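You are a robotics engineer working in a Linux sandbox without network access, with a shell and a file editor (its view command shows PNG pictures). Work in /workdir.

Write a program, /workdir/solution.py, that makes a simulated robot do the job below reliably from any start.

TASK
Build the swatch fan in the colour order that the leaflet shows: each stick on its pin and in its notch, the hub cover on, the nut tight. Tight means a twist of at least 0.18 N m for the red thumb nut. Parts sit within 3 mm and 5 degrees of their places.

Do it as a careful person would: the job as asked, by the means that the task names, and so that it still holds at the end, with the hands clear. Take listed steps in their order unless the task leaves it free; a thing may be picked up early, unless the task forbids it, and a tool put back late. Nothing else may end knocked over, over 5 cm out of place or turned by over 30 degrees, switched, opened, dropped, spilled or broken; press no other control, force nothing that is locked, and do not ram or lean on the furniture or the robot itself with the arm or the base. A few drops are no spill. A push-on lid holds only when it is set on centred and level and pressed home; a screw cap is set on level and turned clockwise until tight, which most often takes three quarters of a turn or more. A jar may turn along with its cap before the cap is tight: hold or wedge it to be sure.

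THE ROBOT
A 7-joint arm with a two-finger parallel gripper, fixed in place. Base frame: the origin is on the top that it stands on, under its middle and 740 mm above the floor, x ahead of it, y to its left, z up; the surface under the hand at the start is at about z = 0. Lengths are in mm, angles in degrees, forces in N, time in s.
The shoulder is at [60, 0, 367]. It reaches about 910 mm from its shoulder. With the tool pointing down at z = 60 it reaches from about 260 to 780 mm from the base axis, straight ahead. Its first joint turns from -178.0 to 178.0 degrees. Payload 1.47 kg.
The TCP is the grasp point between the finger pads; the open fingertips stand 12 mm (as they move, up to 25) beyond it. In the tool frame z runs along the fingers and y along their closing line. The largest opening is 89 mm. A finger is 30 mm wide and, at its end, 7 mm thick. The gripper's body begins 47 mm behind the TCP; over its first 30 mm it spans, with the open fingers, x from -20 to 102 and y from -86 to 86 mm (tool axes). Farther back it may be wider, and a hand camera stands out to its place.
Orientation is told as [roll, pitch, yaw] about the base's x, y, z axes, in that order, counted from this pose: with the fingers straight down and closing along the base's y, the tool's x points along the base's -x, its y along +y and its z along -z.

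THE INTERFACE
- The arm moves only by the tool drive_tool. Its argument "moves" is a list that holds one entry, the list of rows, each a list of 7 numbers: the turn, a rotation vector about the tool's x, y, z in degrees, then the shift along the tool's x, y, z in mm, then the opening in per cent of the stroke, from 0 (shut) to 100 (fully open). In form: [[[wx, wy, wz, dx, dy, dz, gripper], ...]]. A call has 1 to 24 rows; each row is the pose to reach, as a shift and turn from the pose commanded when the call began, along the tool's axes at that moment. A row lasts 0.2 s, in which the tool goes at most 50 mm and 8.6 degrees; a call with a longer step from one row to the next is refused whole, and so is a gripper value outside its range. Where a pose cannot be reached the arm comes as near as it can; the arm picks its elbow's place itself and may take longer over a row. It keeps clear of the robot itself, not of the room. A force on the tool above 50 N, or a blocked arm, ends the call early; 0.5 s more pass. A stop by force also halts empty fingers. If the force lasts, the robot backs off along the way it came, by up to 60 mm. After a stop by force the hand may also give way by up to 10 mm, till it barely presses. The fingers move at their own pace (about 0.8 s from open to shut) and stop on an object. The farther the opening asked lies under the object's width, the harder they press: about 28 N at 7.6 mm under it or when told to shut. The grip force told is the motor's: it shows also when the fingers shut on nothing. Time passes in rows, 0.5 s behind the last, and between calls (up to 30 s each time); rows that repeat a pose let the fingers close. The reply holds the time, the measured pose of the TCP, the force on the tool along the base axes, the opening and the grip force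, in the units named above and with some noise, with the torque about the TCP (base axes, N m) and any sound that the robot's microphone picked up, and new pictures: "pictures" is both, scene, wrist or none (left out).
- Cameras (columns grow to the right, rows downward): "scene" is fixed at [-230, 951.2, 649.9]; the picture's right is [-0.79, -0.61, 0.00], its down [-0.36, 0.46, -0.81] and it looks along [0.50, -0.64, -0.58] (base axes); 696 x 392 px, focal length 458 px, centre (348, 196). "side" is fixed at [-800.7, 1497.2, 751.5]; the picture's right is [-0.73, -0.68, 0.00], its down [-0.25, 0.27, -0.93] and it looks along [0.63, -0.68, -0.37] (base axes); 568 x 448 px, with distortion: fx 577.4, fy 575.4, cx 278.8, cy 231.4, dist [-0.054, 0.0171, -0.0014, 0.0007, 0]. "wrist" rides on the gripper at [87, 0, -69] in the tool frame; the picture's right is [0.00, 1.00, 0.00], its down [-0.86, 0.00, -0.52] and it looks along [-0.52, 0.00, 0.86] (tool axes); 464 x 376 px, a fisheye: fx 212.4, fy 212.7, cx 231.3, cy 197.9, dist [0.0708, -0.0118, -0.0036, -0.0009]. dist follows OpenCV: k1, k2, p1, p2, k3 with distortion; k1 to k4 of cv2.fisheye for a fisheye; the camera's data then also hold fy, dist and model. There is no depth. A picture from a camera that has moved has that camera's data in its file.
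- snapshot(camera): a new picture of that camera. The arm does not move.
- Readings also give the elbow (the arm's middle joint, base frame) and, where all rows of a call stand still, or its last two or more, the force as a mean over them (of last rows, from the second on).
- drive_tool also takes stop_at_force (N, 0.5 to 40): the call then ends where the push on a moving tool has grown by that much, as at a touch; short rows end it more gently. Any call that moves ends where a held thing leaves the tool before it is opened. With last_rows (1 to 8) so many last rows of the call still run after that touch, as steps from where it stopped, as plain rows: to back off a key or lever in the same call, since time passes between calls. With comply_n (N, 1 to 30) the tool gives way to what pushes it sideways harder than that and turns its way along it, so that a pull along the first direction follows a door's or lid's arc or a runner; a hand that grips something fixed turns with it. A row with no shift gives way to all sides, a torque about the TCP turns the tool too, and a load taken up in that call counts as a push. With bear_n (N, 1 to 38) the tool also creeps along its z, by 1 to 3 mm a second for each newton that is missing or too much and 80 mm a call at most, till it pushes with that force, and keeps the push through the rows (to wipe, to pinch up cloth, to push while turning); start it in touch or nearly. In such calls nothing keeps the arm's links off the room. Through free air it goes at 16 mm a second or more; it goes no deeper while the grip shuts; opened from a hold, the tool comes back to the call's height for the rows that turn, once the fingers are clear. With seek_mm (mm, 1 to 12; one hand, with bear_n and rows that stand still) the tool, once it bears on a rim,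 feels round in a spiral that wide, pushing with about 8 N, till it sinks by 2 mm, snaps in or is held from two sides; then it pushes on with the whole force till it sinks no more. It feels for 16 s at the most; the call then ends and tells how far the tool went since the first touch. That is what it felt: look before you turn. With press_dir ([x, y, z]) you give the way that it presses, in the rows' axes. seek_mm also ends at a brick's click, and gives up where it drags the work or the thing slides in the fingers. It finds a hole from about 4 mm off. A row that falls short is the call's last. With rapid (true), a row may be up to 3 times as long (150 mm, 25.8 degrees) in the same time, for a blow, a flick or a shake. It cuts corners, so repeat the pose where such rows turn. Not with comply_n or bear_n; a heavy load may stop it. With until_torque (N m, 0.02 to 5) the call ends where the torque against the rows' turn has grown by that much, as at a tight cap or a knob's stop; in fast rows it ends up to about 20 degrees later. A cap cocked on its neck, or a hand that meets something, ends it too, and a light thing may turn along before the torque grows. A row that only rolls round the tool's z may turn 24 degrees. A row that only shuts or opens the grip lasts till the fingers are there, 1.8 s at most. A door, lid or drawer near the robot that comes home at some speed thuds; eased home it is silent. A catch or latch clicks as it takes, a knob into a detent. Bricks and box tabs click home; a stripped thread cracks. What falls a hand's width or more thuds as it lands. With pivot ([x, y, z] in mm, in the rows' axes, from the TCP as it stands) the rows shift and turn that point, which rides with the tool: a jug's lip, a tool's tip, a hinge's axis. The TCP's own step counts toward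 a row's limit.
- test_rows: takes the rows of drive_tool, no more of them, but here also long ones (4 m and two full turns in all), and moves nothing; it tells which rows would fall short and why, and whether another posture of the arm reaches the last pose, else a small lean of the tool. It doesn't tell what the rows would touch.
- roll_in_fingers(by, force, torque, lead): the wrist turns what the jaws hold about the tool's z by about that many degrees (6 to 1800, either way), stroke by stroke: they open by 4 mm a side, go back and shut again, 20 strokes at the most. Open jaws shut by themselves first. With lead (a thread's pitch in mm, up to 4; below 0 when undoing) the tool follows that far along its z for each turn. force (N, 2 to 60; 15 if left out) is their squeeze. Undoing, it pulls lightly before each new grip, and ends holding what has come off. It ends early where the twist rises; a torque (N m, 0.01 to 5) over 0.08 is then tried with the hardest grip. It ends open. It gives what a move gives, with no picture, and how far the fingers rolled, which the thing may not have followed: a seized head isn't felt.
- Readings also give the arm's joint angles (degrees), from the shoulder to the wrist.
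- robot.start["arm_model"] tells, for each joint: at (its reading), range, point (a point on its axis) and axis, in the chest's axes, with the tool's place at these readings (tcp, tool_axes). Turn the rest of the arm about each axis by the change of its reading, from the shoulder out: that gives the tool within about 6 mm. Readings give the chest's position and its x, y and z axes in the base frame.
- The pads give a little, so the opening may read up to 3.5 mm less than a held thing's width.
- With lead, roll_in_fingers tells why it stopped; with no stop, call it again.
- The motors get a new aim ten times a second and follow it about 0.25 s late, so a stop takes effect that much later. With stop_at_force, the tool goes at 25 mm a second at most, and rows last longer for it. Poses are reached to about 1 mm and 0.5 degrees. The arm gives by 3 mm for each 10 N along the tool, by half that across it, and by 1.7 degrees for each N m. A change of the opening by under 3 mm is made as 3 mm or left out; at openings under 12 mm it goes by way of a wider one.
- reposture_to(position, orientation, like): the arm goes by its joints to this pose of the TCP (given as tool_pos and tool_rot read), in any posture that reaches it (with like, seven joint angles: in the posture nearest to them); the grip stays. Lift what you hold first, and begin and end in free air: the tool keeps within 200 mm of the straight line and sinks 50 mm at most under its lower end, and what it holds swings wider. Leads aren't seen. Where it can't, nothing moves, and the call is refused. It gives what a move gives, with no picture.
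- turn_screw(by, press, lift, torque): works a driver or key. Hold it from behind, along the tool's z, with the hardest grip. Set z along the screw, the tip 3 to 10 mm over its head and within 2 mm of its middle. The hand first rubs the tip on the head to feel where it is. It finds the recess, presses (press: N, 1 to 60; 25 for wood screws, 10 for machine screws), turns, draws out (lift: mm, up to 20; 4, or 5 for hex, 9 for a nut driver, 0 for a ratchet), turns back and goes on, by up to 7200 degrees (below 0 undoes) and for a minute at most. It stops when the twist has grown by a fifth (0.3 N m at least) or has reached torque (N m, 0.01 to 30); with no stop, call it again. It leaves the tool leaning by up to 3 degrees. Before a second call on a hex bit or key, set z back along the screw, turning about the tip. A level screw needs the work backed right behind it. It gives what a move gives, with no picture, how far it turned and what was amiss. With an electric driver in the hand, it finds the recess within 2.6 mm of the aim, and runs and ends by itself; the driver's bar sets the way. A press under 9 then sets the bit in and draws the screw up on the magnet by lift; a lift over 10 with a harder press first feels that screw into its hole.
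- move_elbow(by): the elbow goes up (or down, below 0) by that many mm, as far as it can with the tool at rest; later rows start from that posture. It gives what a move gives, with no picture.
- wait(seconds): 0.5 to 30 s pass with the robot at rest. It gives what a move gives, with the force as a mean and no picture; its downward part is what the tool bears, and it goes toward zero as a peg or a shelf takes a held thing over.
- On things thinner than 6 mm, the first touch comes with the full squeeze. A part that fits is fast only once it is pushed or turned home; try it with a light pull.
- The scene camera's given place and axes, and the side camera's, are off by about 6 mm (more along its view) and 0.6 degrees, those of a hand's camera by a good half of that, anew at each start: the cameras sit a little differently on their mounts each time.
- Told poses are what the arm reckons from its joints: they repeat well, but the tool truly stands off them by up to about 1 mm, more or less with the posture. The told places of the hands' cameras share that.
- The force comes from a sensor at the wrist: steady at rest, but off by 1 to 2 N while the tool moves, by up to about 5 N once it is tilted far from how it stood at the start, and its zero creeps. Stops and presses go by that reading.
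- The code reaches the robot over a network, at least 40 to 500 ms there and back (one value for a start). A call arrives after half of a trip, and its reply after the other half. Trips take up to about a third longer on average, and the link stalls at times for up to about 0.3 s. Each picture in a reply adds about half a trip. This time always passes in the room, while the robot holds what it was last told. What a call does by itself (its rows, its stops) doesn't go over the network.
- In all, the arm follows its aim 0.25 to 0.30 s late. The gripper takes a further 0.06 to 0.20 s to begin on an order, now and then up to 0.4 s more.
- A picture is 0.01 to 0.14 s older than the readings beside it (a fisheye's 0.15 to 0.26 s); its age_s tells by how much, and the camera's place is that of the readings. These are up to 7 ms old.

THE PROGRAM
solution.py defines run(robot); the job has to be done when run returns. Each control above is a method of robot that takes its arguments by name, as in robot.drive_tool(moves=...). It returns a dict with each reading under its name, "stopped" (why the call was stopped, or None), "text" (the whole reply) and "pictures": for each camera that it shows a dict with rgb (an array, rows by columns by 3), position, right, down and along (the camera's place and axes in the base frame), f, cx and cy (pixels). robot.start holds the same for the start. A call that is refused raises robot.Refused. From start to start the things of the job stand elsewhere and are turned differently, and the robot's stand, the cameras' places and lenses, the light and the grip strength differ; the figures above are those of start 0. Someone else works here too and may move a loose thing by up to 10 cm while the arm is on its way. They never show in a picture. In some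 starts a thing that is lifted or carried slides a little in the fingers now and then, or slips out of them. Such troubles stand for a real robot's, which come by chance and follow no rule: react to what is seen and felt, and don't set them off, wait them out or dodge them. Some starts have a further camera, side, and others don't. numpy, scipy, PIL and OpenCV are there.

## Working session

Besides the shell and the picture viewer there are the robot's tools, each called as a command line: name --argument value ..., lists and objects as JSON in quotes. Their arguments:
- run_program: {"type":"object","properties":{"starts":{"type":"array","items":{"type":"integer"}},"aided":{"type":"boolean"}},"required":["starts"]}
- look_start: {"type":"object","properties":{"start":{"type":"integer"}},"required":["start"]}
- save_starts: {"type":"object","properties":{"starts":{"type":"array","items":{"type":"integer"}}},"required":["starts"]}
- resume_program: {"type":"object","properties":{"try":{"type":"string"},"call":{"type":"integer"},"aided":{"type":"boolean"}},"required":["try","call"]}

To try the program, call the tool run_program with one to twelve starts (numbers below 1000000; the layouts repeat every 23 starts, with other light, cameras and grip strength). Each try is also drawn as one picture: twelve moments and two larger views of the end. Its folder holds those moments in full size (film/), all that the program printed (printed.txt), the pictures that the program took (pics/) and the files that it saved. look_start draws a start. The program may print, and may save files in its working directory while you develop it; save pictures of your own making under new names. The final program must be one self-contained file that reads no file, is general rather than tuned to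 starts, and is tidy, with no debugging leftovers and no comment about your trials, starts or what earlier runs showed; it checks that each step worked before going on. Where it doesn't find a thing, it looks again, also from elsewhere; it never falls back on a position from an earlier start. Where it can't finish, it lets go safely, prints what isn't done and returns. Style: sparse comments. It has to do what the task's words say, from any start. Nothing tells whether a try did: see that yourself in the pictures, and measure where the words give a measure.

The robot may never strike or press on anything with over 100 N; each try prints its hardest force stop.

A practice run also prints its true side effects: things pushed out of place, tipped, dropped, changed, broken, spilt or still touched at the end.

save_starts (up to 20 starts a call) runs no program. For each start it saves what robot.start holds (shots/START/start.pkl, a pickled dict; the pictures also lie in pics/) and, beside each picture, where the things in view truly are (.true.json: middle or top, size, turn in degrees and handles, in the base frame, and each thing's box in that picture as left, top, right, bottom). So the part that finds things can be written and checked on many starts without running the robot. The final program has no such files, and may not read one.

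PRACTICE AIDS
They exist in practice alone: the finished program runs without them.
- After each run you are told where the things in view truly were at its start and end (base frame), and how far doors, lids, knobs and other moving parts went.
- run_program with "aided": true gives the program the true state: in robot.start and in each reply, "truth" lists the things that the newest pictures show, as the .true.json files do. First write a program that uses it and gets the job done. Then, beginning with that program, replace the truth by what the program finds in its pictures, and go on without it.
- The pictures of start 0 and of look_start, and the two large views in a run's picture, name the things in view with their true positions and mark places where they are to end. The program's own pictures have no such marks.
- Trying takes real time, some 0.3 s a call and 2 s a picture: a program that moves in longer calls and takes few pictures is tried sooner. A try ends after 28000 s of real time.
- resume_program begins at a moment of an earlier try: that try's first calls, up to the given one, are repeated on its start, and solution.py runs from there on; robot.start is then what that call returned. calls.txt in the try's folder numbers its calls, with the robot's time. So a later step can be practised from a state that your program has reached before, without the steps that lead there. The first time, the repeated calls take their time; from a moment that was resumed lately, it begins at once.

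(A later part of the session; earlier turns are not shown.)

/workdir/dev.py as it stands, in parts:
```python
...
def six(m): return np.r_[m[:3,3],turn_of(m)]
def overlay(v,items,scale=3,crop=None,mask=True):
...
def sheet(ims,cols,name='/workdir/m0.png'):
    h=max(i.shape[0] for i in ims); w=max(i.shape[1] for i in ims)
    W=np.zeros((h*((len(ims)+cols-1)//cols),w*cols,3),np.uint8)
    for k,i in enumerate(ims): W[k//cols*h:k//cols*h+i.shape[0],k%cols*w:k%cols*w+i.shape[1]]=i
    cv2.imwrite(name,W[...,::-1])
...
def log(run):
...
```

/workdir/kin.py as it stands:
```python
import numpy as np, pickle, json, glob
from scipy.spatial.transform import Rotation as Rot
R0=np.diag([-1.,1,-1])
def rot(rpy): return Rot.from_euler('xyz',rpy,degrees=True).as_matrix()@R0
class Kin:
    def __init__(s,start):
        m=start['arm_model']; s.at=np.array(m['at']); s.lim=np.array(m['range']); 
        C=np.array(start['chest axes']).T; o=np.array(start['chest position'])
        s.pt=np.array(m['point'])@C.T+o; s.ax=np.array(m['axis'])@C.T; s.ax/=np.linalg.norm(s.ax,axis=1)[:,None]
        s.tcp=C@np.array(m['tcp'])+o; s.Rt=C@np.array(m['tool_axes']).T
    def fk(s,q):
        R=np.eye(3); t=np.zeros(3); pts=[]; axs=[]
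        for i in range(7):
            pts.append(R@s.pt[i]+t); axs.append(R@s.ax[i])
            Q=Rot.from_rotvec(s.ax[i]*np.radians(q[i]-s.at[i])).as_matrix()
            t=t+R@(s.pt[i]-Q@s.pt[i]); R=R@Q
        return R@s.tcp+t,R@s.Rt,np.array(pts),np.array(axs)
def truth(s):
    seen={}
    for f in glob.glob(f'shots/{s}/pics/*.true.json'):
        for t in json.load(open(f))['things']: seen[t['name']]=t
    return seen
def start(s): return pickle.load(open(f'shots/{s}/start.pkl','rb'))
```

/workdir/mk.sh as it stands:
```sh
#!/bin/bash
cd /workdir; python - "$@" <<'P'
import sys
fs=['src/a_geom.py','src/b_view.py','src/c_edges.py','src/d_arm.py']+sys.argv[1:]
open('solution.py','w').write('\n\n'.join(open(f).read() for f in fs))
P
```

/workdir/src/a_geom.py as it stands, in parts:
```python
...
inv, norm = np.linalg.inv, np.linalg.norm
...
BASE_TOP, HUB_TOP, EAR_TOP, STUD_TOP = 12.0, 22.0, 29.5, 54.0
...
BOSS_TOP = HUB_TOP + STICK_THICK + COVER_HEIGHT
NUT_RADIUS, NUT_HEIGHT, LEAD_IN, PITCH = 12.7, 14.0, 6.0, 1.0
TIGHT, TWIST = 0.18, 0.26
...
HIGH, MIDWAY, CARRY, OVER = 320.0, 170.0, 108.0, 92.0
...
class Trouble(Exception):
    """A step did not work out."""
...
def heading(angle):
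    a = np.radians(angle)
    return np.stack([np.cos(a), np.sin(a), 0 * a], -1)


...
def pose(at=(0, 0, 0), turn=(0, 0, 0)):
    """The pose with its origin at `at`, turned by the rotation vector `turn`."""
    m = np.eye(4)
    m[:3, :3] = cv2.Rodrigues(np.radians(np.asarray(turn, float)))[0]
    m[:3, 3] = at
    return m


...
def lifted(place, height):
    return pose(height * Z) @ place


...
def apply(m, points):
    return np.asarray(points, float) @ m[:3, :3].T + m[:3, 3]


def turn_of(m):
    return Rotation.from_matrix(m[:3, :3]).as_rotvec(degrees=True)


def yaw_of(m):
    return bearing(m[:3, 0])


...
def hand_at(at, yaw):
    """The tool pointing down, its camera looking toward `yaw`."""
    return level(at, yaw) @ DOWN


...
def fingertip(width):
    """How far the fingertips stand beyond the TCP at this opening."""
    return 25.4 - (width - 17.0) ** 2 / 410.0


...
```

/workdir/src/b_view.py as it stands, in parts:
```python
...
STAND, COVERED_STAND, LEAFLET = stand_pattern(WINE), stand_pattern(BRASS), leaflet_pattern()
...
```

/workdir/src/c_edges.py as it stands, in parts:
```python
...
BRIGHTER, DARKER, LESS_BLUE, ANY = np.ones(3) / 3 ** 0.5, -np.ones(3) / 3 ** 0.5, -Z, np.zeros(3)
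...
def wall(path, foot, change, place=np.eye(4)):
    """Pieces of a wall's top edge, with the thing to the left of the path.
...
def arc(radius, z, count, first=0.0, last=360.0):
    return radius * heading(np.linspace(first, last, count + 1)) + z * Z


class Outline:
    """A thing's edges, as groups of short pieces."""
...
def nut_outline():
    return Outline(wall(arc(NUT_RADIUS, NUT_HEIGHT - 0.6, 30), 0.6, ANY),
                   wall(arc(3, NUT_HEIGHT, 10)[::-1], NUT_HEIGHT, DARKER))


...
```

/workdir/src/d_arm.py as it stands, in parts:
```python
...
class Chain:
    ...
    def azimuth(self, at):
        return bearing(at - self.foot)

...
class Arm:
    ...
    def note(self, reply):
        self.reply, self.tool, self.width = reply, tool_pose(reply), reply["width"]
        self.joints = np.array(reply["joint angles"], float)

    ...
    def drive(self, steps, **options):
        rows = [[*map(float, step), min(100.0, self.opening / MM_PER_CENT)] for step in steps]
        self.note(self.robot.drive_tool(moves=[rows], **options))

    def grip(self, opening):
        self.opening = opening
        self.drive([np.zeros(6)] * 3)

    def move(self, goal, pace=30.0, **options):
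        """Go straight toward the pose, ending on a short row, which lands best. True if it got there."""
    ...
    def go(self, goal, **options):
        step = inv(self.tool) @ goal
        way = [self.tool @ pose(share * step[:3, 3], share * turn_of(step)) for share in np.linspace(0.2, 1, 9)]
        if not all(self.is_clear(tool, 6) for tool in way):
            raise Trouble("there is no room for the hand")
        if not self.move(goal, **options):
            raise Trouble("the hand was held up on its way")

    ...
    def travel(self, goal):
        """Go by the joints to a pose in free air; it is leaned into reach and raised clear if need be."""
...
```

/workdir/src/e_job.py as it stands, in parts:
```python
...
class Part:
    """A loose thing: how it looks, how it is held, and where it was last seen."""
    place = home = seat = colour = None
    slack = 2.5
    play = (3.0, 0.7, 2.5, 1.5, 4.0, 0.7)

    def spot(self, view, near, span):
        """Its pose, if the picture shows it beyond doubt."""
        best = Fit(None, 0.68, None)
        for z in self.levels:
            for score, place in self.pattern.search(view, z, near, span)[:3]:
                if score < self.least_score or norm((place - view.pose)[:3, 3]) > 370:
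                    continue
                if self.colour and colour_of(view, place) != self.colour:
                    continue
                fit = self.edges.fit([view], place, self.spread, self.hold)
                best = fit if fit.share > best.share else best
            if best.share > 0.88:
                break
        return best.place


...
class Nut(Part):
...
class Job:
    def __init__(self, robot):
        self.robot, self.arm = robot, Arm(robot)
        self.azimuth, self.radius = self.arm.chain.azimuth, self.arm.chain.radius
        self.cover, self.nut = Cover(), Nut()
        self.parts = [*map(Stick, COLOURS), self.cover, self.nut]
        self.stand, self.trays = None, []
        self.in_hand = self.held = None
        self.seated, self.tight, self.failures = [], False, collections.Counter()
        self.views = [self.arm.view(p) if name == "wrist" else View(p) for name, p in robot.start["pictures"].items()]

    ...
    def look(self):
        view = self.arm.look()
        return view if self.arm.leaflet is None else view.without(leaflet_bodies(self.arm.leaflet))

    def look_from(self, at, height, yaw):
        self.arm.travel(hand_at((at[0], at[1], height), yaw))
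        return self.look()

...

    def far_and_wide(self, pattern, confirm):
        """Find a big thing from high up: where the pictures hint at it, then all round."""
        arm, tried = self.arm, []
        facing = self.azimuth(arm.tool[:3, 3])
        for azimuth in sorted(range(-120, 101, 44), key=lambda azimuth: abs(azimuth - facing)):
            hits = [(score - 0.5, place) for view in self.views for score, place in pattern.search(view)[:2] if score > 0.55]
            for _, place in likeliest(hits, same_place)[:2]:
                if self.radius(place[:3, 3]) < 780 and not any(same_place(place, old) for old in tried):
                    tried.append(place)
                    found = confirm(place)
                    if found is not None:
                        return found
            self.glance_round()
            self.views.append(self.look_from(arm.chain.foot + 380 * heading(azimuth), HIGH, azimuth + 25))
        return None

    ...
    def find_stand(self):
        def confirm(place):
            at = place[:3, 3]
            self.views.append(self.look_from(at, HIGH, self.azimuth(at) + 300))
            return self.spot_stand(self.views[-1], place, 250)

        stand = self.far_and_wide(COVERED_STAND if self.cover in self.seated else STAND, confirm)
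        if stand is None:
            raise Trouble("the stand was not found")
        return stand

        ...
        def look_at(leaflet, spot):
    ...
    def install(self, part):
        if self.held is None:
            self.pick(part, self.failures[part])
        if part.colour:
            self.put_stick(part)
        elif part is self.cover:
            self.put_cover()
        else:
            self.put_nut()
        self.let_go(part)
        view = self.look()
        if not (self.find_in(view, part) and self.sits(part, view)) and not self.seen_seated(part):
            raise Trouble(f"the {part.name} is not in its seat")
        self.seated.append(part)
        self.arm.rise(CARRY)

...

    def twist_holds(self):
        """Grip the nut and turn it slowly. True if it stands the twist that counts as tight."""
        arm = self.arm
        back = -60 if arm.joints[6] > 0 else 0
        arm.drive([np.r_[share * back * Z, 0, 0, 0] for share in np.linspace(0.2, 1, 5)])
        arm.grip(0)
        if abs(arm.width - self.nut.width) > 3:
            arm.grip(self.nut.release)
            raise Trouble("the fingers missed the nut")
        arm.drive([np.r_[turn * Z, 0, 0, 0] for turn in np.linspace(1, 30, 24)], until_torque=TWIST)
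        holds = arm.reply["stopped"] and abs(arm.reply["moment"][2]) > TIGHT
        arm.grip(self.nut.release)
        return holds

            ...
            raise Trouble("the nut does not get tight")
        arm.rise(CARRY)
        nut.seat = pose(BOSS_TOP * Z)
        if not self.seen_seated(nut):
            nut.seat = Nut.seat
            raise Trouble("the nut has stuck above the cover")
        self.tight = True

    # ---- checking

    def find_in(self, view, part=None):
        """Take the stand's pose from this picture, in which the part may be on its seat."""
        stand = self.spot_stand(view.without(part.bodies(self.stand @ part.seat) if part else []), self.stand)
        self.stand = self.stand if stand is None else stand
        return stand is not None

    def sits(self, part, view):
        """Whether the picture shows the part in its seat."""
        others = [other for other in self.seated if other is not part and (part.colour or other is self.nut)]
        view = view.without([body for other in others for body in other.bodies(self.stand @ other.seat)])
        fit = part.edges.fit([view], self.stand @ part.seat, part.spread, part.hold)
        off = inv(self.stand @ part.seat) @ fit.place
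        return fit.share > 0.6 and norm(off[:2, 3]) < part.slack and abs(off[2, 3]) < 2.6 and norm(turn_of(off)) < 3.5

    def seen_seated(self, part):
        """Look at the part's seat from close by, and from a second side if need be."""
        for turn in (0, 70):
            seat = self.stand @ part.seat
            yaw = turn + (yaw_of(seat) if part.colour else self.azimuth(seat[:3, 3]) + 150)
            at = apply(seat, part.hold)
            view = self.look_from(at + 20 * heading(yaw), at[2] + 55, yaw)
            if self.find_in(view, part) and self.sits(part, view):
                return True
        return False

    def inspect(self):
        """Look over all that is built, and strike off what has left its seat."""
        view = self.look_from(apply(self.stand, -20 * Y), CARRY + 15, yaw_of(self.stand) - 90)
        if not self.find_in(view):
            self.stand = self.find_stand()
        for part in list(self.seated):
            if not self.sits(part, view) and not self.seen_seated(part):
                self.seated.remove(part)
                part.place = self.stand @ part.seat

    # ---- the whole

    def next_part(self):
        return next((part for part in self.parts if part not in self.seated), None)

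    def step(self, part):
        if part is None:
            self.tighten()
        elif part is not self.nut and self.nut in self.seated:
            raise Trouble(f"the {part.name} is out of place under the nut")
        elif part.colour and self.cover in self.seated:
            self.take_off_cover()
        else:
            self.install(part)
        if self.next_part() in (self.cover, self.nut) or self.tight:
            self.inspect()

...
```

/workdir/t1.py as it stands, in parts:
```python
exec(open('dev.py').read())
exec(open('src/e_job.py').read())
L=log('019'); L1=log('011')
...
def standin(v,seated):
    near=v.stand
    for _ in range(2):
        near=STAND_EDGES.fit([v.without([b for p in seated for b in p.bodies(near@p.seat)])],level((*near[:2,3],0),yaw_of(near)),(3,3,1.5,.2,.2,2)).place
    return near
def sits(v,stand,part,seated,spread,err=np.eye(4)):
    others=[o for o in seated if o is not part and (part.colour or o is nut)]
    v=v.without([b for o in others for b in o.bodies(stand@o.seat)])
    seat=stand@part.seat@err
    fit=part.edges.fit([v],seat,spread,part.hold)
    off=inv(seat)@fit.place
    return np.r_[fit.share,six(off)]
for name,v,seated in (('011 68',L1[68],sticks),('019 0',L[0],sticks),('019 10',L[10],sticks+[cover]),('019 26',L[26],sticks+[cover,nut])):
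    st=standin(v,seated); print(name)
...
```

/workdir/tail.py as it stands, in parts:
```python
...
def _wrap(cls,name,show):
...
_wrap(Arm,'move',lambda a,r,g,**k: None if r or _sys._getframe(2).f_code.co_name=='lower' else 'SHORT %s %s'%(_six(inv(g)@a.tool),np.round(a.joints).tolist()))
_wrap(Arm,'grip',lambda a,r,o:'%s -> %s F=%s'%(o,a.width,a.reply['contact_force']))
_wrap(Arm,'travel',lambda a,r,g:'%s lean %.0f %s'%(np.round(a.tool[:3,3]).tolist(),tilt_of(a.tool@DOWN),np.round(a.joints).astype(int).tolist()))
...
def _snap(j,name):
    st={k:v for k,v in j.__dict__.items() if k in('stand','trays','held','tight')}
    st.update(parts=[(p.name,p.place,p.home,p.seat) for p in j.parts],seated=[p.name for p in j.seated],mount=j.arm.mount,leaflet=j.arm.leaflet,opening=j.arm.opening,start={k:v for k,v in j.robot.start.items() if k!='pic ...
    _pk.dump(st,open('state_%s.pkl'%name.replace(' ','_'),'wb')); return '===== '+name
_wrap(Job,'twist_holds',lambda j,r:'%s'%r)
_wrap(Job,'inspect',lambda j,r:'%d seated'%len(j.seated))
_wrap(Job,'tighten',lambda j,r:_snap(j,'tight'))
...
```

View /workdir/m0.png

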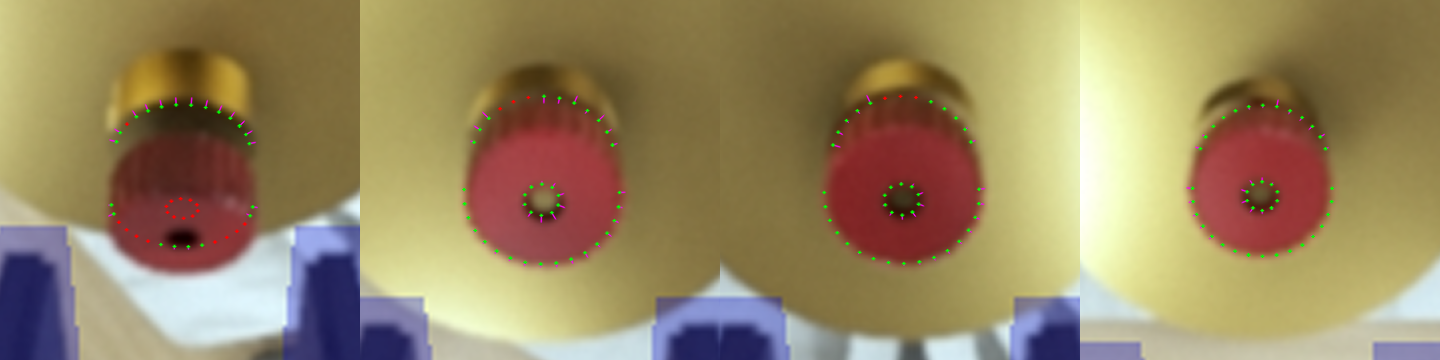

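```bash
cd /workdir && python - <<'E'
import re
p='src/e_job.py'; s=open(p).read()
a=s.index('    def twist_holds(self):'); b=s.index('    # ---- checking')
s=s[:a]+'''    def take_nut(self):
        self.arm.grip(0)
        if abs(self.arm.width - self.nut.width) > 3:
            raise Trouble("the fingers missed the nut")

    def twist_holds(self):
        """Turn the nut in small steps, reading the twist at rest. True if it stands what counts as tight."""
        arm, twists = self.arm, [0.0]
        if arm.joints[6] > 0:
            arm.drive([np.r_[turn * Z, 0, 0, 0] for turn in np.linspace(-12, -60, 5)])
        self.take_nut()
        while len(twists) < 22 and min(twists[-2:]) < TWIST:
            arm.drive([np.r_[(2 if twists[-1] < TWIST else 0) * Z, 0, 0, 0]] * 3)
            twists.append(arm.reply["moment"][2])
        arm.grip(self.nut.release)
        return sorted(twists)[-2] > TIGHT + 0.02

    def tighten(self):
        """Run the nut down its thread with an upright hand and pull it tight."""
        arm, nut = self.arm, self.nut
        yaw = self.azimuth(self.stand[:3, 3]) + 270
        arm.opening = nut.release
        arm.travel(hand_at(apply(self.stand, CARRY * Z), yaw))
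        for _ in range(2):
            if not self.find_in(self.look(), nut):
                raise Trouble("the stand is not to be seen")
            arm.go(hand_at(apply(self.stand, (STUD_TOP + 42) * Z), yaw))
        if not arm.move(hand_at(apply(self.stand, (BOSS_TOP + 7 + fingertip(nut.width)) * Z), yaw), pace=3, stop_at_force=3):
            raise Trouble("the fingers met something beside the nut")
        self.take_nut()
        self.threaded, nut.seat = True, pose(BOSS_TOP * Z)
        for _ in range(6):
            arm.note(self.robot.roll_in_fingers(by=1080, lead=PITCH / 2, torque=TWIST))
            arm.opening = arm.width
            if arm.reply["stopped"] and self.twist_holds():
                break
        else:
            self.threaded, nut.seat = False, Nut.seat
            raise Trouble("the nut does not take the thread")
        arm.move(lifted(arm.tool, 30), pace=10)
        if not self.confirm(nut):
            raise Trouble("the nut has stuck above the cover")
        self.tight = True

'''+s[b:]
a=s.index('        fit = part.edges.fit([view], self.stand @ part.seat'); b=s.index('    # ---- the whole')
s=s[:a]+'''        seat = self.stand @ part.seat
        fit = part.edges.fit([view], seat, part.settled if part in self.seated else part.spread, part.hold)
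        off = inv(seat) @ fit.place
        return fit.share > 0.6 and norm(off[:2, 3]) < part.slack and abs(off[2, 3]) < 2.6 and norm(turn_of(off)) < 3.5

    def seen_seated(self, part):
        """Look at the part's seat from close by, and from a second side if need be."""
        for turn in (0, 70):
            seat = self.stand @ part.seat
            yaw = turn + (yaw_of(seat) if part.colour else self.azimuth(seat[:3, 3]) + 150)
            at = apply(seat, part.hold)
            view = self.look_from(at + (20 if part.colour else 0) * heading(yaw), at[2] + 55, yaw)
            if self.find_in(view, part) and self.sits(part, view):
                return True
        return False

    def confirm(self, part):
        """Whether the part that was just let go is in its seat."""
        view = self.look()
        return self.find_in(view, part) and self.sits(part, view) or self.seen_seated(part)

    def inspect(self):
        """Look over all that is built, and strike off what has left its seat."""
        view = self.look_from(apply(self.stand, -20 * Y), CARRY + 15, yaw_of(self.stand) - 90)
        if not self.find_in(view):
            self.stand = self.find_stand()
        for part in [part for part in self.seated if not (self.threaded or self.sits(part, view))]:
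            if not self.seen_seated(part):
                self.seated.remove(part)
                part.place = self.stand @ part.seat

'''+s[b:]
s=s.replace('''        view = self.look()
        if not (self.find_in(view, part) and self.sits(part, view)) and not self.seen_seated(part):
''','''        if not self.confirm(part):
''')
s=s.replace('''    play = (3.0, 0.7, 2.5, 1.5, 4.0, 0.7)
''','''    play, settled = (3.0, 0.7, 2.5, 1.5, 4.0, 0.7), (3.0, 3.0, 1.0, 0.5, 0.5, 3.0)
''')
s=s.replace('''        self.seated, self.tight, self.failures = [], False, collections.Counter()
''','''        self.threaded = self.tight = False
        self.seated, self.failures = [], collections.Counter()
''')
s=s.replace('''        if self.next_part() in (self.cover, self.nut) or self.tight:
''','''        if self.next_part() in (self.cover, self.nut):
''')
s=s.replace('''        def confirm(place):
            at = place''','''        def look_at(place):
            at = place''').replace("else STAND, confirm)","else STAND, look_at)")
s=s.replace("def far_and_wide(self, pattern, confirm):","def far_and_wide(self, pattern, look_at):").replace("found = confirm(place)","found = look_at(place)")
open(p,'w').write(s)
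p='src/c_edges.py'; s=open(p).read()
s=s.replace('''    return Outline(wall(arc(NUT_RADIUS, NUT_HEIGHT - 0.6, 30), 0.6, ANY),
                   wall(arc(3, NUT_HEIGHT, 10)[::-1], NUT_HEIGHT, DARKER))
''','''    rim = [wall(arc(NUT_RADIUS, NUT_HEIGHT - 0.6, 15, first, first + 180), 0.6, ANY) for first in (90, 270)]
    return Outline(*rim, wall(arc(3, NUT_HEIGHT, 10)[::-1], NUT_HEIGHT, DARKER))
''')
open(p,'w').write(s)
p='tail.py'; s=open(p).read()
s=s.replace("_wrap(Job,'twist_holds',lambda j,r:'%s'%r)","_wrap(Job,'twist_holds',lambda j,r:'%s'%r)\n_wrap(Arm,'drive',lambda a,r,*x,**k:'twist %s'%a.reply['moment'] if _sys._getframe(2).f_code.co_name=='twist_holds' else None)")
s=s.replace("'%s -> %s F=%s'%(o,a.width,a.reply['contact_force'])","'%s -> %s G=%s F=%s'%(o,a.width,a.reply['grasp_force'],a.reply['contact_force'])")
s=s.replace("('stand','trays','held','tight')","('stand','trays','held','tight','threaded')")
open(p,'w').write(s)
E
python - <<'E'
import os
os.chdir('/workdir')
src=open('t1.py').read()
src=src[:src.index("for name,v,seated")]+'''
for i in (21,22,23,24,25,26,34,35):
    v=L[i]; seated=sticks+[cover,nut]; st=standin(v,seated)
    print(i,sits(v,st,nut,seated,nut.settled),sits(v,st,nut,seated,nut.settled,pose(6*Z)))
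for i in (17,18,19,20):
    v=L[i]
    if v.held is not None: f=nut.edges.fit([v],v.tool@v.held,nut.play,nut.hold); print(i,f.share,six(inv(v.tool@v.held)@f.place))
    else: print(i,six(nut.spot(v,apply(v.pose,100*Z),200)))
'''
exec(src)
E
```

```text
21 [ 0.86  2.65 -1.09  3.92 -0.13 -0.29 -0.01] [ 0.98 -0.36  0.17  0.5   0.   -0.07 -0.  ]
22 [ 0.71  1.07  2.28  1.97 -0.06  0.03 -0.01] [ 0.82  0.21  0.17 -0.76 -0.15  0.    0.  ]
23 [ 0.67  1.1   2.02  2.91  0.06 -0.02 -0.01] [ 0.83  0.14 -0.   -0.22 -0.07  0.04 -0.  ]
24 [ 0.64 -0.05 -0.41  0.08  0.03  0.03 -0.  ] [ 0.73 -2.74  3.39  0.57 -0.06  0.02 -0.  ]
25 [ 0.76 -0.46  0.2   0.37  0.07  0.   -0.  ] [ 0.69 -3.64 -0.94 -0.59 -0.15  0.06  0.  ]
26 [ 0.79 -0.39 -0.25  0.14  0.    0.04 -0.  ] [ 0.68  0.02  3.54  0.46  0.02 -0.07 -0.  ]
34 [ 0.56  2.39  0.76  2.48 -0.05  0.07 -0.01] [ 0.64  3.59  1.26 -2.02  0.05 -0.11  0.  ]
35 [ 0.41 -1.72  2.75  2.44 -0.11 -0.09 -0.01] [ 0.23 -5.62 -2.45 -0.08  0.05 -0.01 -0.  ]
17 [204.48 101.07   5.7   -0.04  -0.04   0.  ]
18 [204.41 100.59   4.95  -0.16  -0.16   0.  ]
19 1.0 [ 0.7   0.06 -0.56  0.11 -1.16  0.  ]
20 1.0 [ 0.66 -0.18 -0.14  0.12 -0.37  0.  ]
```

```bash
cd /workdir && ./mk.sh src/e_job.py tail.py && python -c "import ast;ast.parse(open('solution.py').read())"
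```

```text
(no output)
```

run_program --starts '[0,2]' --aided true

```text
start 0: the program ran to its end; ended at 713 s after 295 calls; force stops 0; side effects: none; picture: runs/020_start0/film.png
truly, at the start (base frame, mm): swatch stand middle [186.0, 333.0, 27.0], turned -17.0 degrees; blue swatch stick middle [323.0, 688.0, 17.0], turned -3.0 degrees; red swatch stick middle [321.0, 654.0, 17.0], turned -3.0 degrees; black swatch stick middle [319.0, 620.0, 17.0], turned -3.0 degrees; yellow swatch stick middle [317.0, 586.0, 17.0], turned -3.0 degrees; pink swatch stick middle [315.0, 552.0, 17.0], turned -3.0 degrees; hub cover middle [201.0, 626.0, 12.0], turned -93.0 degrees; green swatch stick middle [306.0, 149.0, 17.0], turned 1.0 degrees; brown swatch stick middle [306.0, 115.0, 17.0], turned 1.0 degrees; orange swatch stick middle [306.0, 81.0, 17.0], turned 1.0 degrees; purple swatch stick middle [307.0, 47.0, 17.0], turned 1.0 degrees; teal swatch stick middle [307.0, 13.0, 17.0], turned 1.0 degrees; red thumb nut middle [360.0, 218.0, 7.0], turned -10.0 degrees; swatch fan leaflet middle [550.0, 202.0, 133.0], turned -91.0 degrees; grey swatch tray middle [263.0, 81.0, 9.0], turned -89.0 degrees
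truly, at the end (base frame, mm): swatch stand middle [186.0, 332.0, 27.0], turned -17.0 degrees; blue swatch stick middle [220.0, 391.0, 25.0], turned 64.0 degrees; red swatch stick middle [84.0, 343.0, 25.0], turned 154.0 degrees; black swatch stick middle [276.0, 286.0, 25.0], turned -8.0 degrees; yellow swatch stick middle [127.0, 388.0, 25.0], turned 119.0 degrees; pink swatch stick middle [265.0, 348.0, 25.0], turned 28.0 degrees; hub cover middle [176.0, 299.0, 34.0], turned 66.0 degrees; green swatch stick middle [157.0, 399.0, 25.0], turned 101.0 degrees; brown swatch stick middle [275.0, 318.0, 25.0], turned 11.0 degrees; orange swatch stick middle [103.0, 369.0, 25.0], turned 136.0 degrees; purple swatch stick middle [246.0, 373.0, 25.0], turned 46.0 degrees; teal swatch stick middle [189.0, 400.0, 25.0], turned 82.0 degrees; red thumb nut middle [176.0, 299.0, 49.0], turned 3.0 degrees; grey swatch tray middle [263.0, 81.0, 9.0], turned -89.0 degrees; swatch fan leaflet middle [550.0, 202.0, 133.0], turned -91.0 degrees; white swatch tray middle [276.0, 622.0, 9.0], turned -93.0 degrees
The fan is built and the nut is tight.

start 2: the program ran to its end; ended at 634 s after 285 calls; force stops 0; side effects: none; picture: runs/020_start2/film.png
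truly, at the start (base frame, mm): swatch stand middle [472.0, -136.0, 27.0], turned 51.0 degrees; blue swatch stick middle [262.0, 164.0, 17.0], turned 58.0 degrees; red swatch stick middle [291.0, 146.0, 17.0], turned 58.0 degrees; black swatch stick middle [319.0, 128.0, 17.0], turned 58.0 degrees; yellow swatch stick middle [348.0, 110.0, 17.0], turned 58.0 degrees; pink swatch stick middle [377.0, 92.0, 17.0], turned 58.0 degrees; hub cover middle [257.0, 28.0, 12.0], turned -32.0 degrees; green swatch stick middle [651.0, -202.0, 17.0], turned 48.0 degrees; brown swatch stick middle [677.0, -225.0, 17.0], turned 48.0 degrees; orange swatch stick middle [702.0, -247.0, 17.0], turned 48.0 degrees; purple swatch stick middle [727.0, -270.0, 17.0], turned 48.0 degrees; teal swatch stick middle [753.0, -292.0, 17.0], turned 48.0 degrees; red thumb nut middle [667.0, -338.0, 11.0], turned -134.0 degrees; white swatch tray middle [297.0, 91.0, 9.0], turned -32.0 degrees; swatch fan leaflet middle [811.0, -5.0, 133.0], turned -49.0 degrees; grey swatch tray middle [673.0, -280.0, 9.0], turned -42.0 degrees
truly, at the end (base frame, mm): swatch stand middle [471.0, -136.0, 27.0], turned 51.0 degrees; blue swatch stick middle [430.0, -83.0, 25.0], turned 132.0 degrees; red swatch stick middle [423.0, -226.0, 25.0], turned -138.0 degrees; black swatch stick middle [548.0, -70.0, 25.0], turned 60.0 degrees; yellow swatch stick middle [397.0, -169.0, 25.0], turned -174.0 degrees; pink swatch stick middle [487.0, -57.0, 25.0], turned 96.0 degrees; hub cover middle [498.0, -158.0, 34.0], turned 103.0 degrees; green swatch stick middle [399.0, -137.0, 25.0], turned 168.0 degrees; brown swatch stick middle [518.0, -59.0, 25.0], turned 78.0 degrees; orange swatch stick middle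 [406.0, -200.0, 25.0], turned -156.0 degrees; purple swatch stick middle [456.0, -66.0, 25.0], turned 114.0 degrees; teal swatch stick middle [410.0, -108.0, 25.0], turned 150.0 degrees; red thumb nut middle [498.0, -158.0, 49.0], turned 18.0 degrees; grey swatch tray middle [673.0, -279.0, 9.0], turned -42.0 degrees; swatch fan leaflet middle [811.0, -5.0, 133.0], turned -49.0 degrees; white swatch tray middle [297.0, 91.0, 9.0], turned -32.0 degrees
The fan is built and the nut is tight.
```

```bash
cd /workdir && ls -la --time-style=full-iso runs/020_start0 runs/020_start2 | cut -c30-; cat runs/020_start0/printed.txt; for r in 0 2; do echo == $r; grep -E '!!|STOP|False|=====|twist|SHORT|grip 0' runs/020_start$r/trace.txt | cut -c1-200; done
```

```text
 4096 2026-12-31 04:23:15.835992301 +0000 .
 4096 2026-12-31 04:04:03.631943703 +0000 ..
 6747 1970-01-01 00:00:00.000000000 +0000 calls.txt
 4096 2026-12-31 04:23:15.807992300 +0000 film
58187 1970-01-01 00:00:00.000000000 +0000 film.png
64369 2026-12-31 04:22:57.059991509 +0000 log.pkl
12288 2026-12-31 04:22:57.035736143 +0000 pics
   39 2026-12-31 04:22:57.099267598 +0000 printed.txt
66914 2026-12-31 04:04:03.641393977 +0000 solution.py
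10717 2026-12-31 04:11:54.367465036 +0000 state_black_stick.pkl
10073 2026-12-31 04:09:33.453612657 +0000 state_blue_stick.pkl
10556 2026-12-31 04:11:22.375719824 +0000 state_brown_stick.pkl
 9751 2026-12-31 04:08:02.950495404 +0000 state_green_stick.pkl
10878 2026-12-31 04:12:45.688600344 +0000 state_hub_cover.pkl
 9429 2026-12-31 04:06:32.024963029 +0000 state_orange_stick.pkl
10395 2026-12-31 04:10:46.591657639 +0000 state_pink_stick.pkl
10234 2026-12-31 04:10:08.208464525 +0000 state_purple_stick.pkl
 9267 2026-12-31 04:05:51.690448269 +0000 state_red_stick.pkl
 9105 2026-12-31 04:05:20.031745045 +0000 state_survey.pkl
 9912 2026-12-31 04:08:56.703477421 +0000 state_teal_stick.pkl
11042 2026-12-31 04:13:41.088892489 +0000 state_thumb_nut.pkl
11042 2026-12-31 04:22:57.099267598 +0000 state_tight.pkl
 9590 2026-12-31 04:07:14.118667446 +0000 state_yellow_stick.pkl
20419 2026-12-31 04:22:57.099267598 +0000 trace.txt



 4096 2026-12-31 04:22:00.995989145 +0000 .
 4096 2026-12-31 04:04:03.631943703 +0000 ..
 6507 1970-01-01 00:00:00.000000000 +0000 calls.txt
 4096 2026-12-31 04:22:00.967989144 +0000 film
09036 1970-01-01 00:00:00.000000000 +0000 film.png
65128 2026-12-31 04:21:45.011988471 +0000 log.pkl
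12288 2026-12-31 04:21:44.987769600 +0000 pics
   39 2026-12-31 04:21:45.049587994 +0000 printed.txt
66914 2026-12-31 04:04:03.616337709 +0000 solution.py
10857 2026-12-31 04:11:35.077734149 +0000 state_black_stick.pkl
10213 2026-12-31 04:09:10.026521230 +0000 state_blue_stick.pkl
10696 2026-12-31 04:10:57.368486907 +0000 state_brown_stick.pkl
 9891 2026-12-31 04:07:47.677369840 +0000 state_green_stick.pkl
11018 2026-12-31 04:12:30.399532158 +0000 state_hub_cover.pkl
 9569 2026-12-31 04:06:32.277827510 +0000 state_orange_stick.pkl
10535 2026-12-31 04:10:21.675466397 +0000 state_pink_stick.pkl
10374 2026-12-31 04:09:45.298979709 +0000 state_purple_stick.pkl
 9407 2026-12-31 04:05:56.508238795 +0000 state_red_stick.pkl
 9245 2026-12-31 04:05:24.518093174 +0000 state_survey.pkl
10052 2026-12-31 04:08:30.613037949 +0000 state_teal_stick.pkl
11182 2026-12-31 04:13:15.655661908 +0000 state_thumb_nut.pkl
11182 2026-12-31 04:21:45.049587994 +0000 state_tight.pkl
 9730 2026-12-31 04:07:09.554942192 +0000 state_yellow_stick.pkl
20104 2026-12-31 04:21:45.049587994 +0000 trace.txt
The fan is built and the nut is tight.
== 0
  80.4 c27 p12 survey ===== survey
  91.3 c33 p14 grip 0 -> 10.9 G=27.8 F=[0.1, -0.3, -0.3]
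 114.0 c46 p17 install ===== red stick
 129.1 c52 p19 grip 0 -> 10.9 G=27.7 F=[0.0, -0.3, 0.0]
 152.9 c65 p22 install ===== orange stick
 167.5 c71 p24 grip 0 -> 10.9 G=28.0 F=[0.1, 0.1, -0.1]
 190.8 c84 p27 install ===== yellow stick
 206.1 c90 p29 grip 0 -> 10.9 G=28.2 F=[0.3, -0.1, 0.2]
 230.4 c103 p32 install ===== green stick
 247.5 c110 p34 grip 0 -> 10.9 G=27.7 F=[0.2, -0.1, -0.3]
 274.3 c124 p37 install ===== teal stick
 289.4 c130 p39 grip 0 -> 11.2 G=27.9 F=[-0.1, 0.1, 0.3]
 310.4 c143 p42 install ===== blue stick
 322.3 c149 p44 grip 0 -> 10.9 G=28.3 F=[0.4, -0.2, -0.3]
 342.5 c163 p47 install ===== purple stick
 353.2 c169 p49 grip 0 -> 10.9 G=28.1 F=[0.1, 0.1, 0.3]
 372.9 c182 p52 install ===== pink stick
 383.7 c188 p54 grip 0 -> 10.9 G=27.8 F=[0.5, 0.0, -0.3]
 404.3 c201 p57 install ===== brown stick
 416.4 c207 p59 grip 0 -> 10.9 G=28.0 F=[0.3, 0.1, -0.2]
 436.2 c220 p62 install ===== black stick
 454.0 c228 p65 grip 0 -> 27.7 G=28.1 F=[0.5, -0.1, 0.0]
 477.0 c242 p68 install ===== hub cover
 479.3 c244 p69 sits teal stick False
 479.3 c244 p69 sits blue stick False
 507.3 c254 p73 grip 0 -> 25.1 G=28.1 F=[0.2, -0.4, 0.0]
 523.1 c265 p76 sits thumb nut False
 526.0 c267 p77 sits thumb nut False
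 529.7 c269 p78 install ===== thumb nut
 540.7 c276 p80 grip 0 -> 25.1 G=27.6 F=[0.6, 0.4, 0.0]
 603.1 c277 p80 note STOP  F=[0.0, -0.2, -0.4] M=[0.02, 0.01, 0.01] fingers rolled: 1080.0 | strokes: 7
 665.7 c278 p80 note STOP  F=[0.2, -0.4, -0.3] M=[0.05, 0.05, 0.0] fingers rolled: 1000.0 | strokes: 7
 688.7 c279 p80 note STOP the twist at the wrist rose to the torque asked for F=[0.0, -0.4, -0.5] M=[0.05, 0.01, 0.0] fingers rolled: 86.0 | strokes: 3
 690.5 c280 p80 drive twist [0.08, 0.02, 0.01]
 692.2 c281 p80 grip 0 -> 25.1 G=27.7 F=[0.1, -0.5, 0.1]
 693.5 c282 p80 drive twist [0.04, 0.24, 0.22]
 694.9 c283 p80 drive twist [0.02, 0.11, 0.17]
 696.2 c284 p80 drive twist [0.13, 0.24, 0.33]
 697.6 c285 p80 drive twist [0.03, -0.07, 0.05]
 698.9 c286 p80 drive twist [0.15, 0.29, 0.29]
 700.3 c287 p80 drive twist [0.16, 0.29, 0.16]
 701.6 c288 p80 drive twist [-0.05, -0.23, 0.35]
 703.0 c289 p80 drive twist [-0.11, -0.23, 0.12]
 704.3 c290 p80 drive twist [0.08, 0.12, 0.42]
 705.6 c291 p80 drive twist [0.08, 0.1, 0.29]
 707.4 c292 p80 twist_holds True
 710.1 c294 p81 tighten ===== tight
== 2
  75.6 c29 p12 survey ===== survey
  85.7 c35 p14 grip 0 -> 10.9 G=28.3 F=[-0.1, 0.2, 0.2]
 106.4 c48 p17 install ===== red stick
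 119.0 c54 p19 grip 0 -> 10.9 G=28.3 F=[-0.1, -0.2, 0.1]
 138.6 c67 p22 install ===== orange stick
 151.4 c73 p24 grip 0 -> 10.9 G=27.7 F=[-0.1, -0.2, 0.6]
 171.2 c86 p27 install ===== yellow stick
 182.9 c92 p29 grip 0 -> 10.9 G=28.2 F=[0.1, -0.1, 0.5]
 201.8 c105 p32 install ===== green stick
 213.2 c111 p34 grip 0 -> 11.3 G=27.8 F=[0.2, 0.1, 0.3]
 232.0 c124 p37 install ===== teal stick
 244.1 c130 p39 grip 0 -> 10.9 G=27.6 F=[0.0, -0.2, 0.2]
 263.6 c143 p42 install ===== blue stick
 274.6 c149 p44 grip 0 -> 10.9 G=28.0 F=[-0.1, 0.0, 0.4]
 293.1 c162 p47 install ===== purple stick
 303.8 c168 p49 grip 0 -> 10.9 G=27.3 F=[0.0, -0.1, 0.1]
 321.8 c181 p52 install ===== pink stick
 332.2 c187 p54 grip 0 -> 10.9 G=27.4 F=[-0.3, -0.2, 0.5]
 349.5 c200 p57 install ===== brown stick
 359.6 c206 p59 grip 0 -> 10.9 G=27.9 F=[-0.2, 0.0, 0.0]
 377.2 c219 p62 install ===== black stick
 397.2 c227 p65 grip 0 -> 26.9 G=28.3 F=[0.1, -0.3, 0.0]
 419.0 c241 p68 install ===== hub cover
 421.6 c243 p69 sits teal stick False
 421.6 c243 p69 sits blue stick False
 441.1 c253 p73 grip 0 -> 26.1 G=28.3 F=[-0.2, -0.3, 0.2]
 457.8 c264 p76 install ===== thumb nut
 468.7 c271 p78 grip 0 -> 26.1 G=27.7 F=[1.0, -0.9, 0.4]
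 531.0 c272 p78 note STOP  F=[-0.1, -0.5, -0.1] M=[0.08, -0.01, 0.0] fingers rolled: 1080.0 | strokes: 7
 593.9 c273 p78 note STOP  F=[-0.3, -0.4, 0.1] M=[0.08, -0.06, -0.01] fingers rolled: 1010.0 | strokes: 7
 616.4 c274 p78 note STOP the twist at the wrist rose to the torque asked for F=[-0.3, -0.5, 0.2] M=[0.08, -0.04, 0.0] fingers rolled: 63.0 | strokes: 3
 618.0 c275 p78 drive twist [0.1, -0.05, -0.01]
 619.6 c276 p78 grip 0 -> 25.7 G=28.0 F=[-0.4, -0.5, 0.0]
 620.8 c277 p78 drive twist [0.14, -0.06, 0.34]
 622.1 c278 p78 drive twist [0.19, -0.15, 0.31]
 623.5 c279 p78 twist_holds True
 626.2 c281 p79 sits thumb nut False
 628.9 c283 p80 sits thumb nut False
 632.2 c285 p81 tighten ===== tight
```

View /workdir/runs/020_start0/film.png

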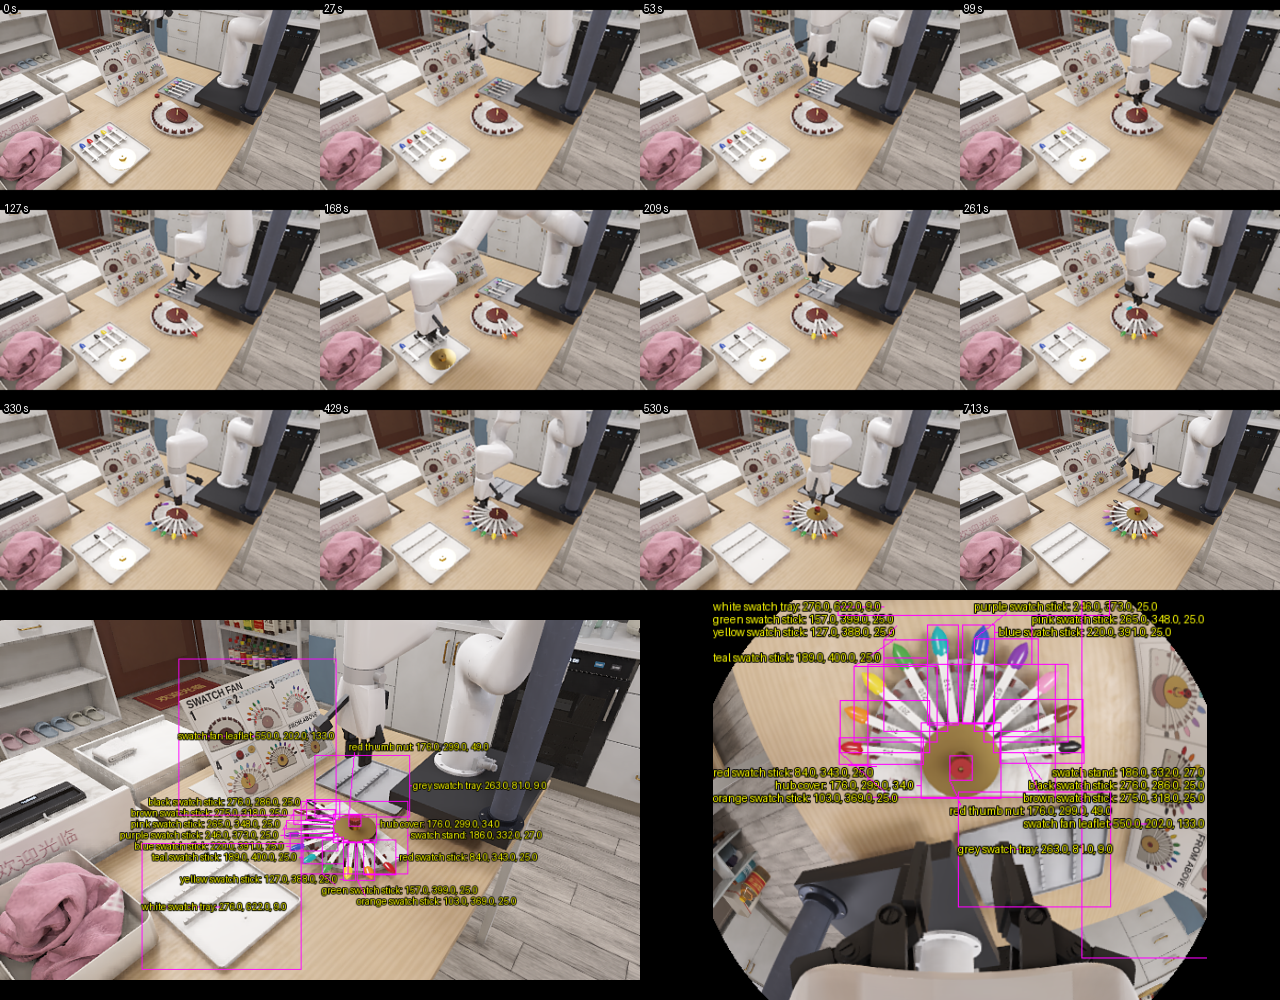

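```bash
cd /workdir && grep -E 'p7[5-8] ' runs/020_start0/trace.txt | cut -c1-160;  grep -E 'p(79|8[01]) ' runs/020_start2/trace.txt | cut -c1-160; sed -i 's/glob.glob(f.\/workdir\/runs\/{run}_\*.)\[0\]; out/glob.glob(f"\/workdir\/runs\/{run}"+("" if "_" in run else "_*"))[0]; out/' dev.py; cat > t1.py <<'E'
exec(open('dev.py').read())
exec(open('src/e_job.py').read())
A=log('020_start0'); B=log('020_start2'); nut=Nut()
ims=[]
for v,z in [(A[i],48) for i in (76,77,78)]+[(A[81],42)]+[(B[76],48)]+[(B[i],42) for i in (79,80,81)]:
    print([t['centre'] for n,t in v.truth.items() if 'nut' in n], v.stand[:3,3])
    ims.append(overlay(v,[(nut.edges,v.stand@pose(z*Z))],4,(apply(v.stand,50*Z),90,90)))
sheet(ims,4)
E
python t1.py
```

```text
 515.3 c260 p75 fit size_up 0.80 [-0.2, 0.5, -0.3, 0.2, -0.3, 0.0]
 515.3 c260 p75 fit size_up 0.80 [-0.2, 0.5, -0.3, 0.2, -0.3, 0.0]
 515.3 c260 p75 fit size_up 0.80 [0.4, 0.5, 4.1, 0.2, -1.0, 0.0]
 515.3 c260 p75 fit size_up 0.77 [3.3, 0.5, 0.0, 0.2, 0.1, -0.0]
 515.3 c260 p75 fit size_up 0.80 [-3.9, 0.5, -0.7, 0.2, -0.7, 0.0]
 515.3 c260 p75 fit size_up 0.77 [-3.3, 0.5, 3.8, 0.2, -1.2, 0.0]
 515.3 c260 p75 fit size_up 0.73 [-7.0, 0.4, 3.5, 0.2, -1.4, 0.0]
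 515.3 c260 p75 spot_stand [176.0, 299.8, -0.1, -0.1, -0.1, -16.7] 0.92
 518.9 c262 p75 lower 0.2 F=[0.2, -0.7, 0.0]
 520.4 c263 p75 grip 35.0 -> 35.3 G=0.1 F=[0.3, -0.4, -0.3]
 523.1 c265 p76 spot_stand [176.0, 299.5, -0.1, -0.1, -0.1, -16.6] 0.92
 523.1 c265 p76 fit sits 0.51 [0.6, 8.9, 10.0, 0.1, 0.2, -0.0]
 523.1 c265 p76 sits thumb nut False
 524.9 c266 p76 travel [177.0, 300.0, 111.0] lean 0 [66, 2, 3, 159, 0, 19, 29]
 526.0 c267 p77 spot_stand [175.9, 299.3, -0.2, -0.1, -0.1, -16.6] 0.93
 526.0 c267 p77 fit sits 0.54 [5.4, 7.7, 10.4, 0.2, -0.1, -0.0]
 526.0 c267 p77 sits thumb nut False
 528.5 c268 p77 travel [176.0, 300.0, 110.0] lean 0 [61, 2, 7, 159, -1, 19, -39]
 529.7 c269 p78 spot_stand [175.9, 299.6, -0.0, -0.1, -0.1, -16.6] 0.89
 529.7 c269 p78 fit sits 0.96 [-0.5, 0.7, 1.4, 0.1, -0.2, 0.0]
 529.7 c269 p78 sits thumb nut True
 529.7 c269 p78 install ===== thumb nut
 531.8 c270 p78 travel [176.0, 300.0, 108.0] lean 0 [58, 3, 11, 159, -2, 18, -88]
 626.2 c281 p79 spot_stand [497.5, -158.3, 0.1, -0.0, -0.1, 51.3] 0.98
 626.2 c281 p79 sits thumb nut False
 627.9 c282 p79 travel [497.0, -158.0, 106.0] lean 0 [-19, 22, -1, 130, 1, 28, 30]
 628.9 c283 p80 spot_stand [497.6, -158.3, -0.0, -0.0, -0.0, 51.3] 0.97
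 628.9 c283 p80 sits thumb nut False
 631.2 c284 p80 travel [498.0, -158.0, 105.0] lean 0 [-22, 22, 2, 130, -2, 28, -39]
 632.2 c285 p81 spot_stand [497.7, -158.3, 0.2, -0.0, -0.1, 51.4] 0.98
 632.2 c285 p81 fit sits 0.77 [0.0, 0.3, -0.1, -0.0, -0.1, -0.0]
 632.2 c285 p81 sits thumb nut True
 632.2 c285 p81 tighten ===== tight
[[176.0, 300.0, 55.0]] [176.01 299.83  -0.08]
[[176.0, 300.0, 55.0]] [175.96 299.54  -0.14]
[[176.0, 300.0, 55.0]] [175.89 299.31  -0.21]
[[176.0, 299.0, 49.0]] [175.56 299.79  -0.  ]
[[499.0, -158.0, 55.0]] [ 498.05 -157.58   -0.15]
[[498.0, -158.0, 49.0]] [ 498.23 -157.62    0.05]
[[498.0, -158.0, 49.0]] [ 497.51 -158.35    0.11]
[[498.0, -158.0, 49.0]] [ 497.56 -158.26   -0.04]
```

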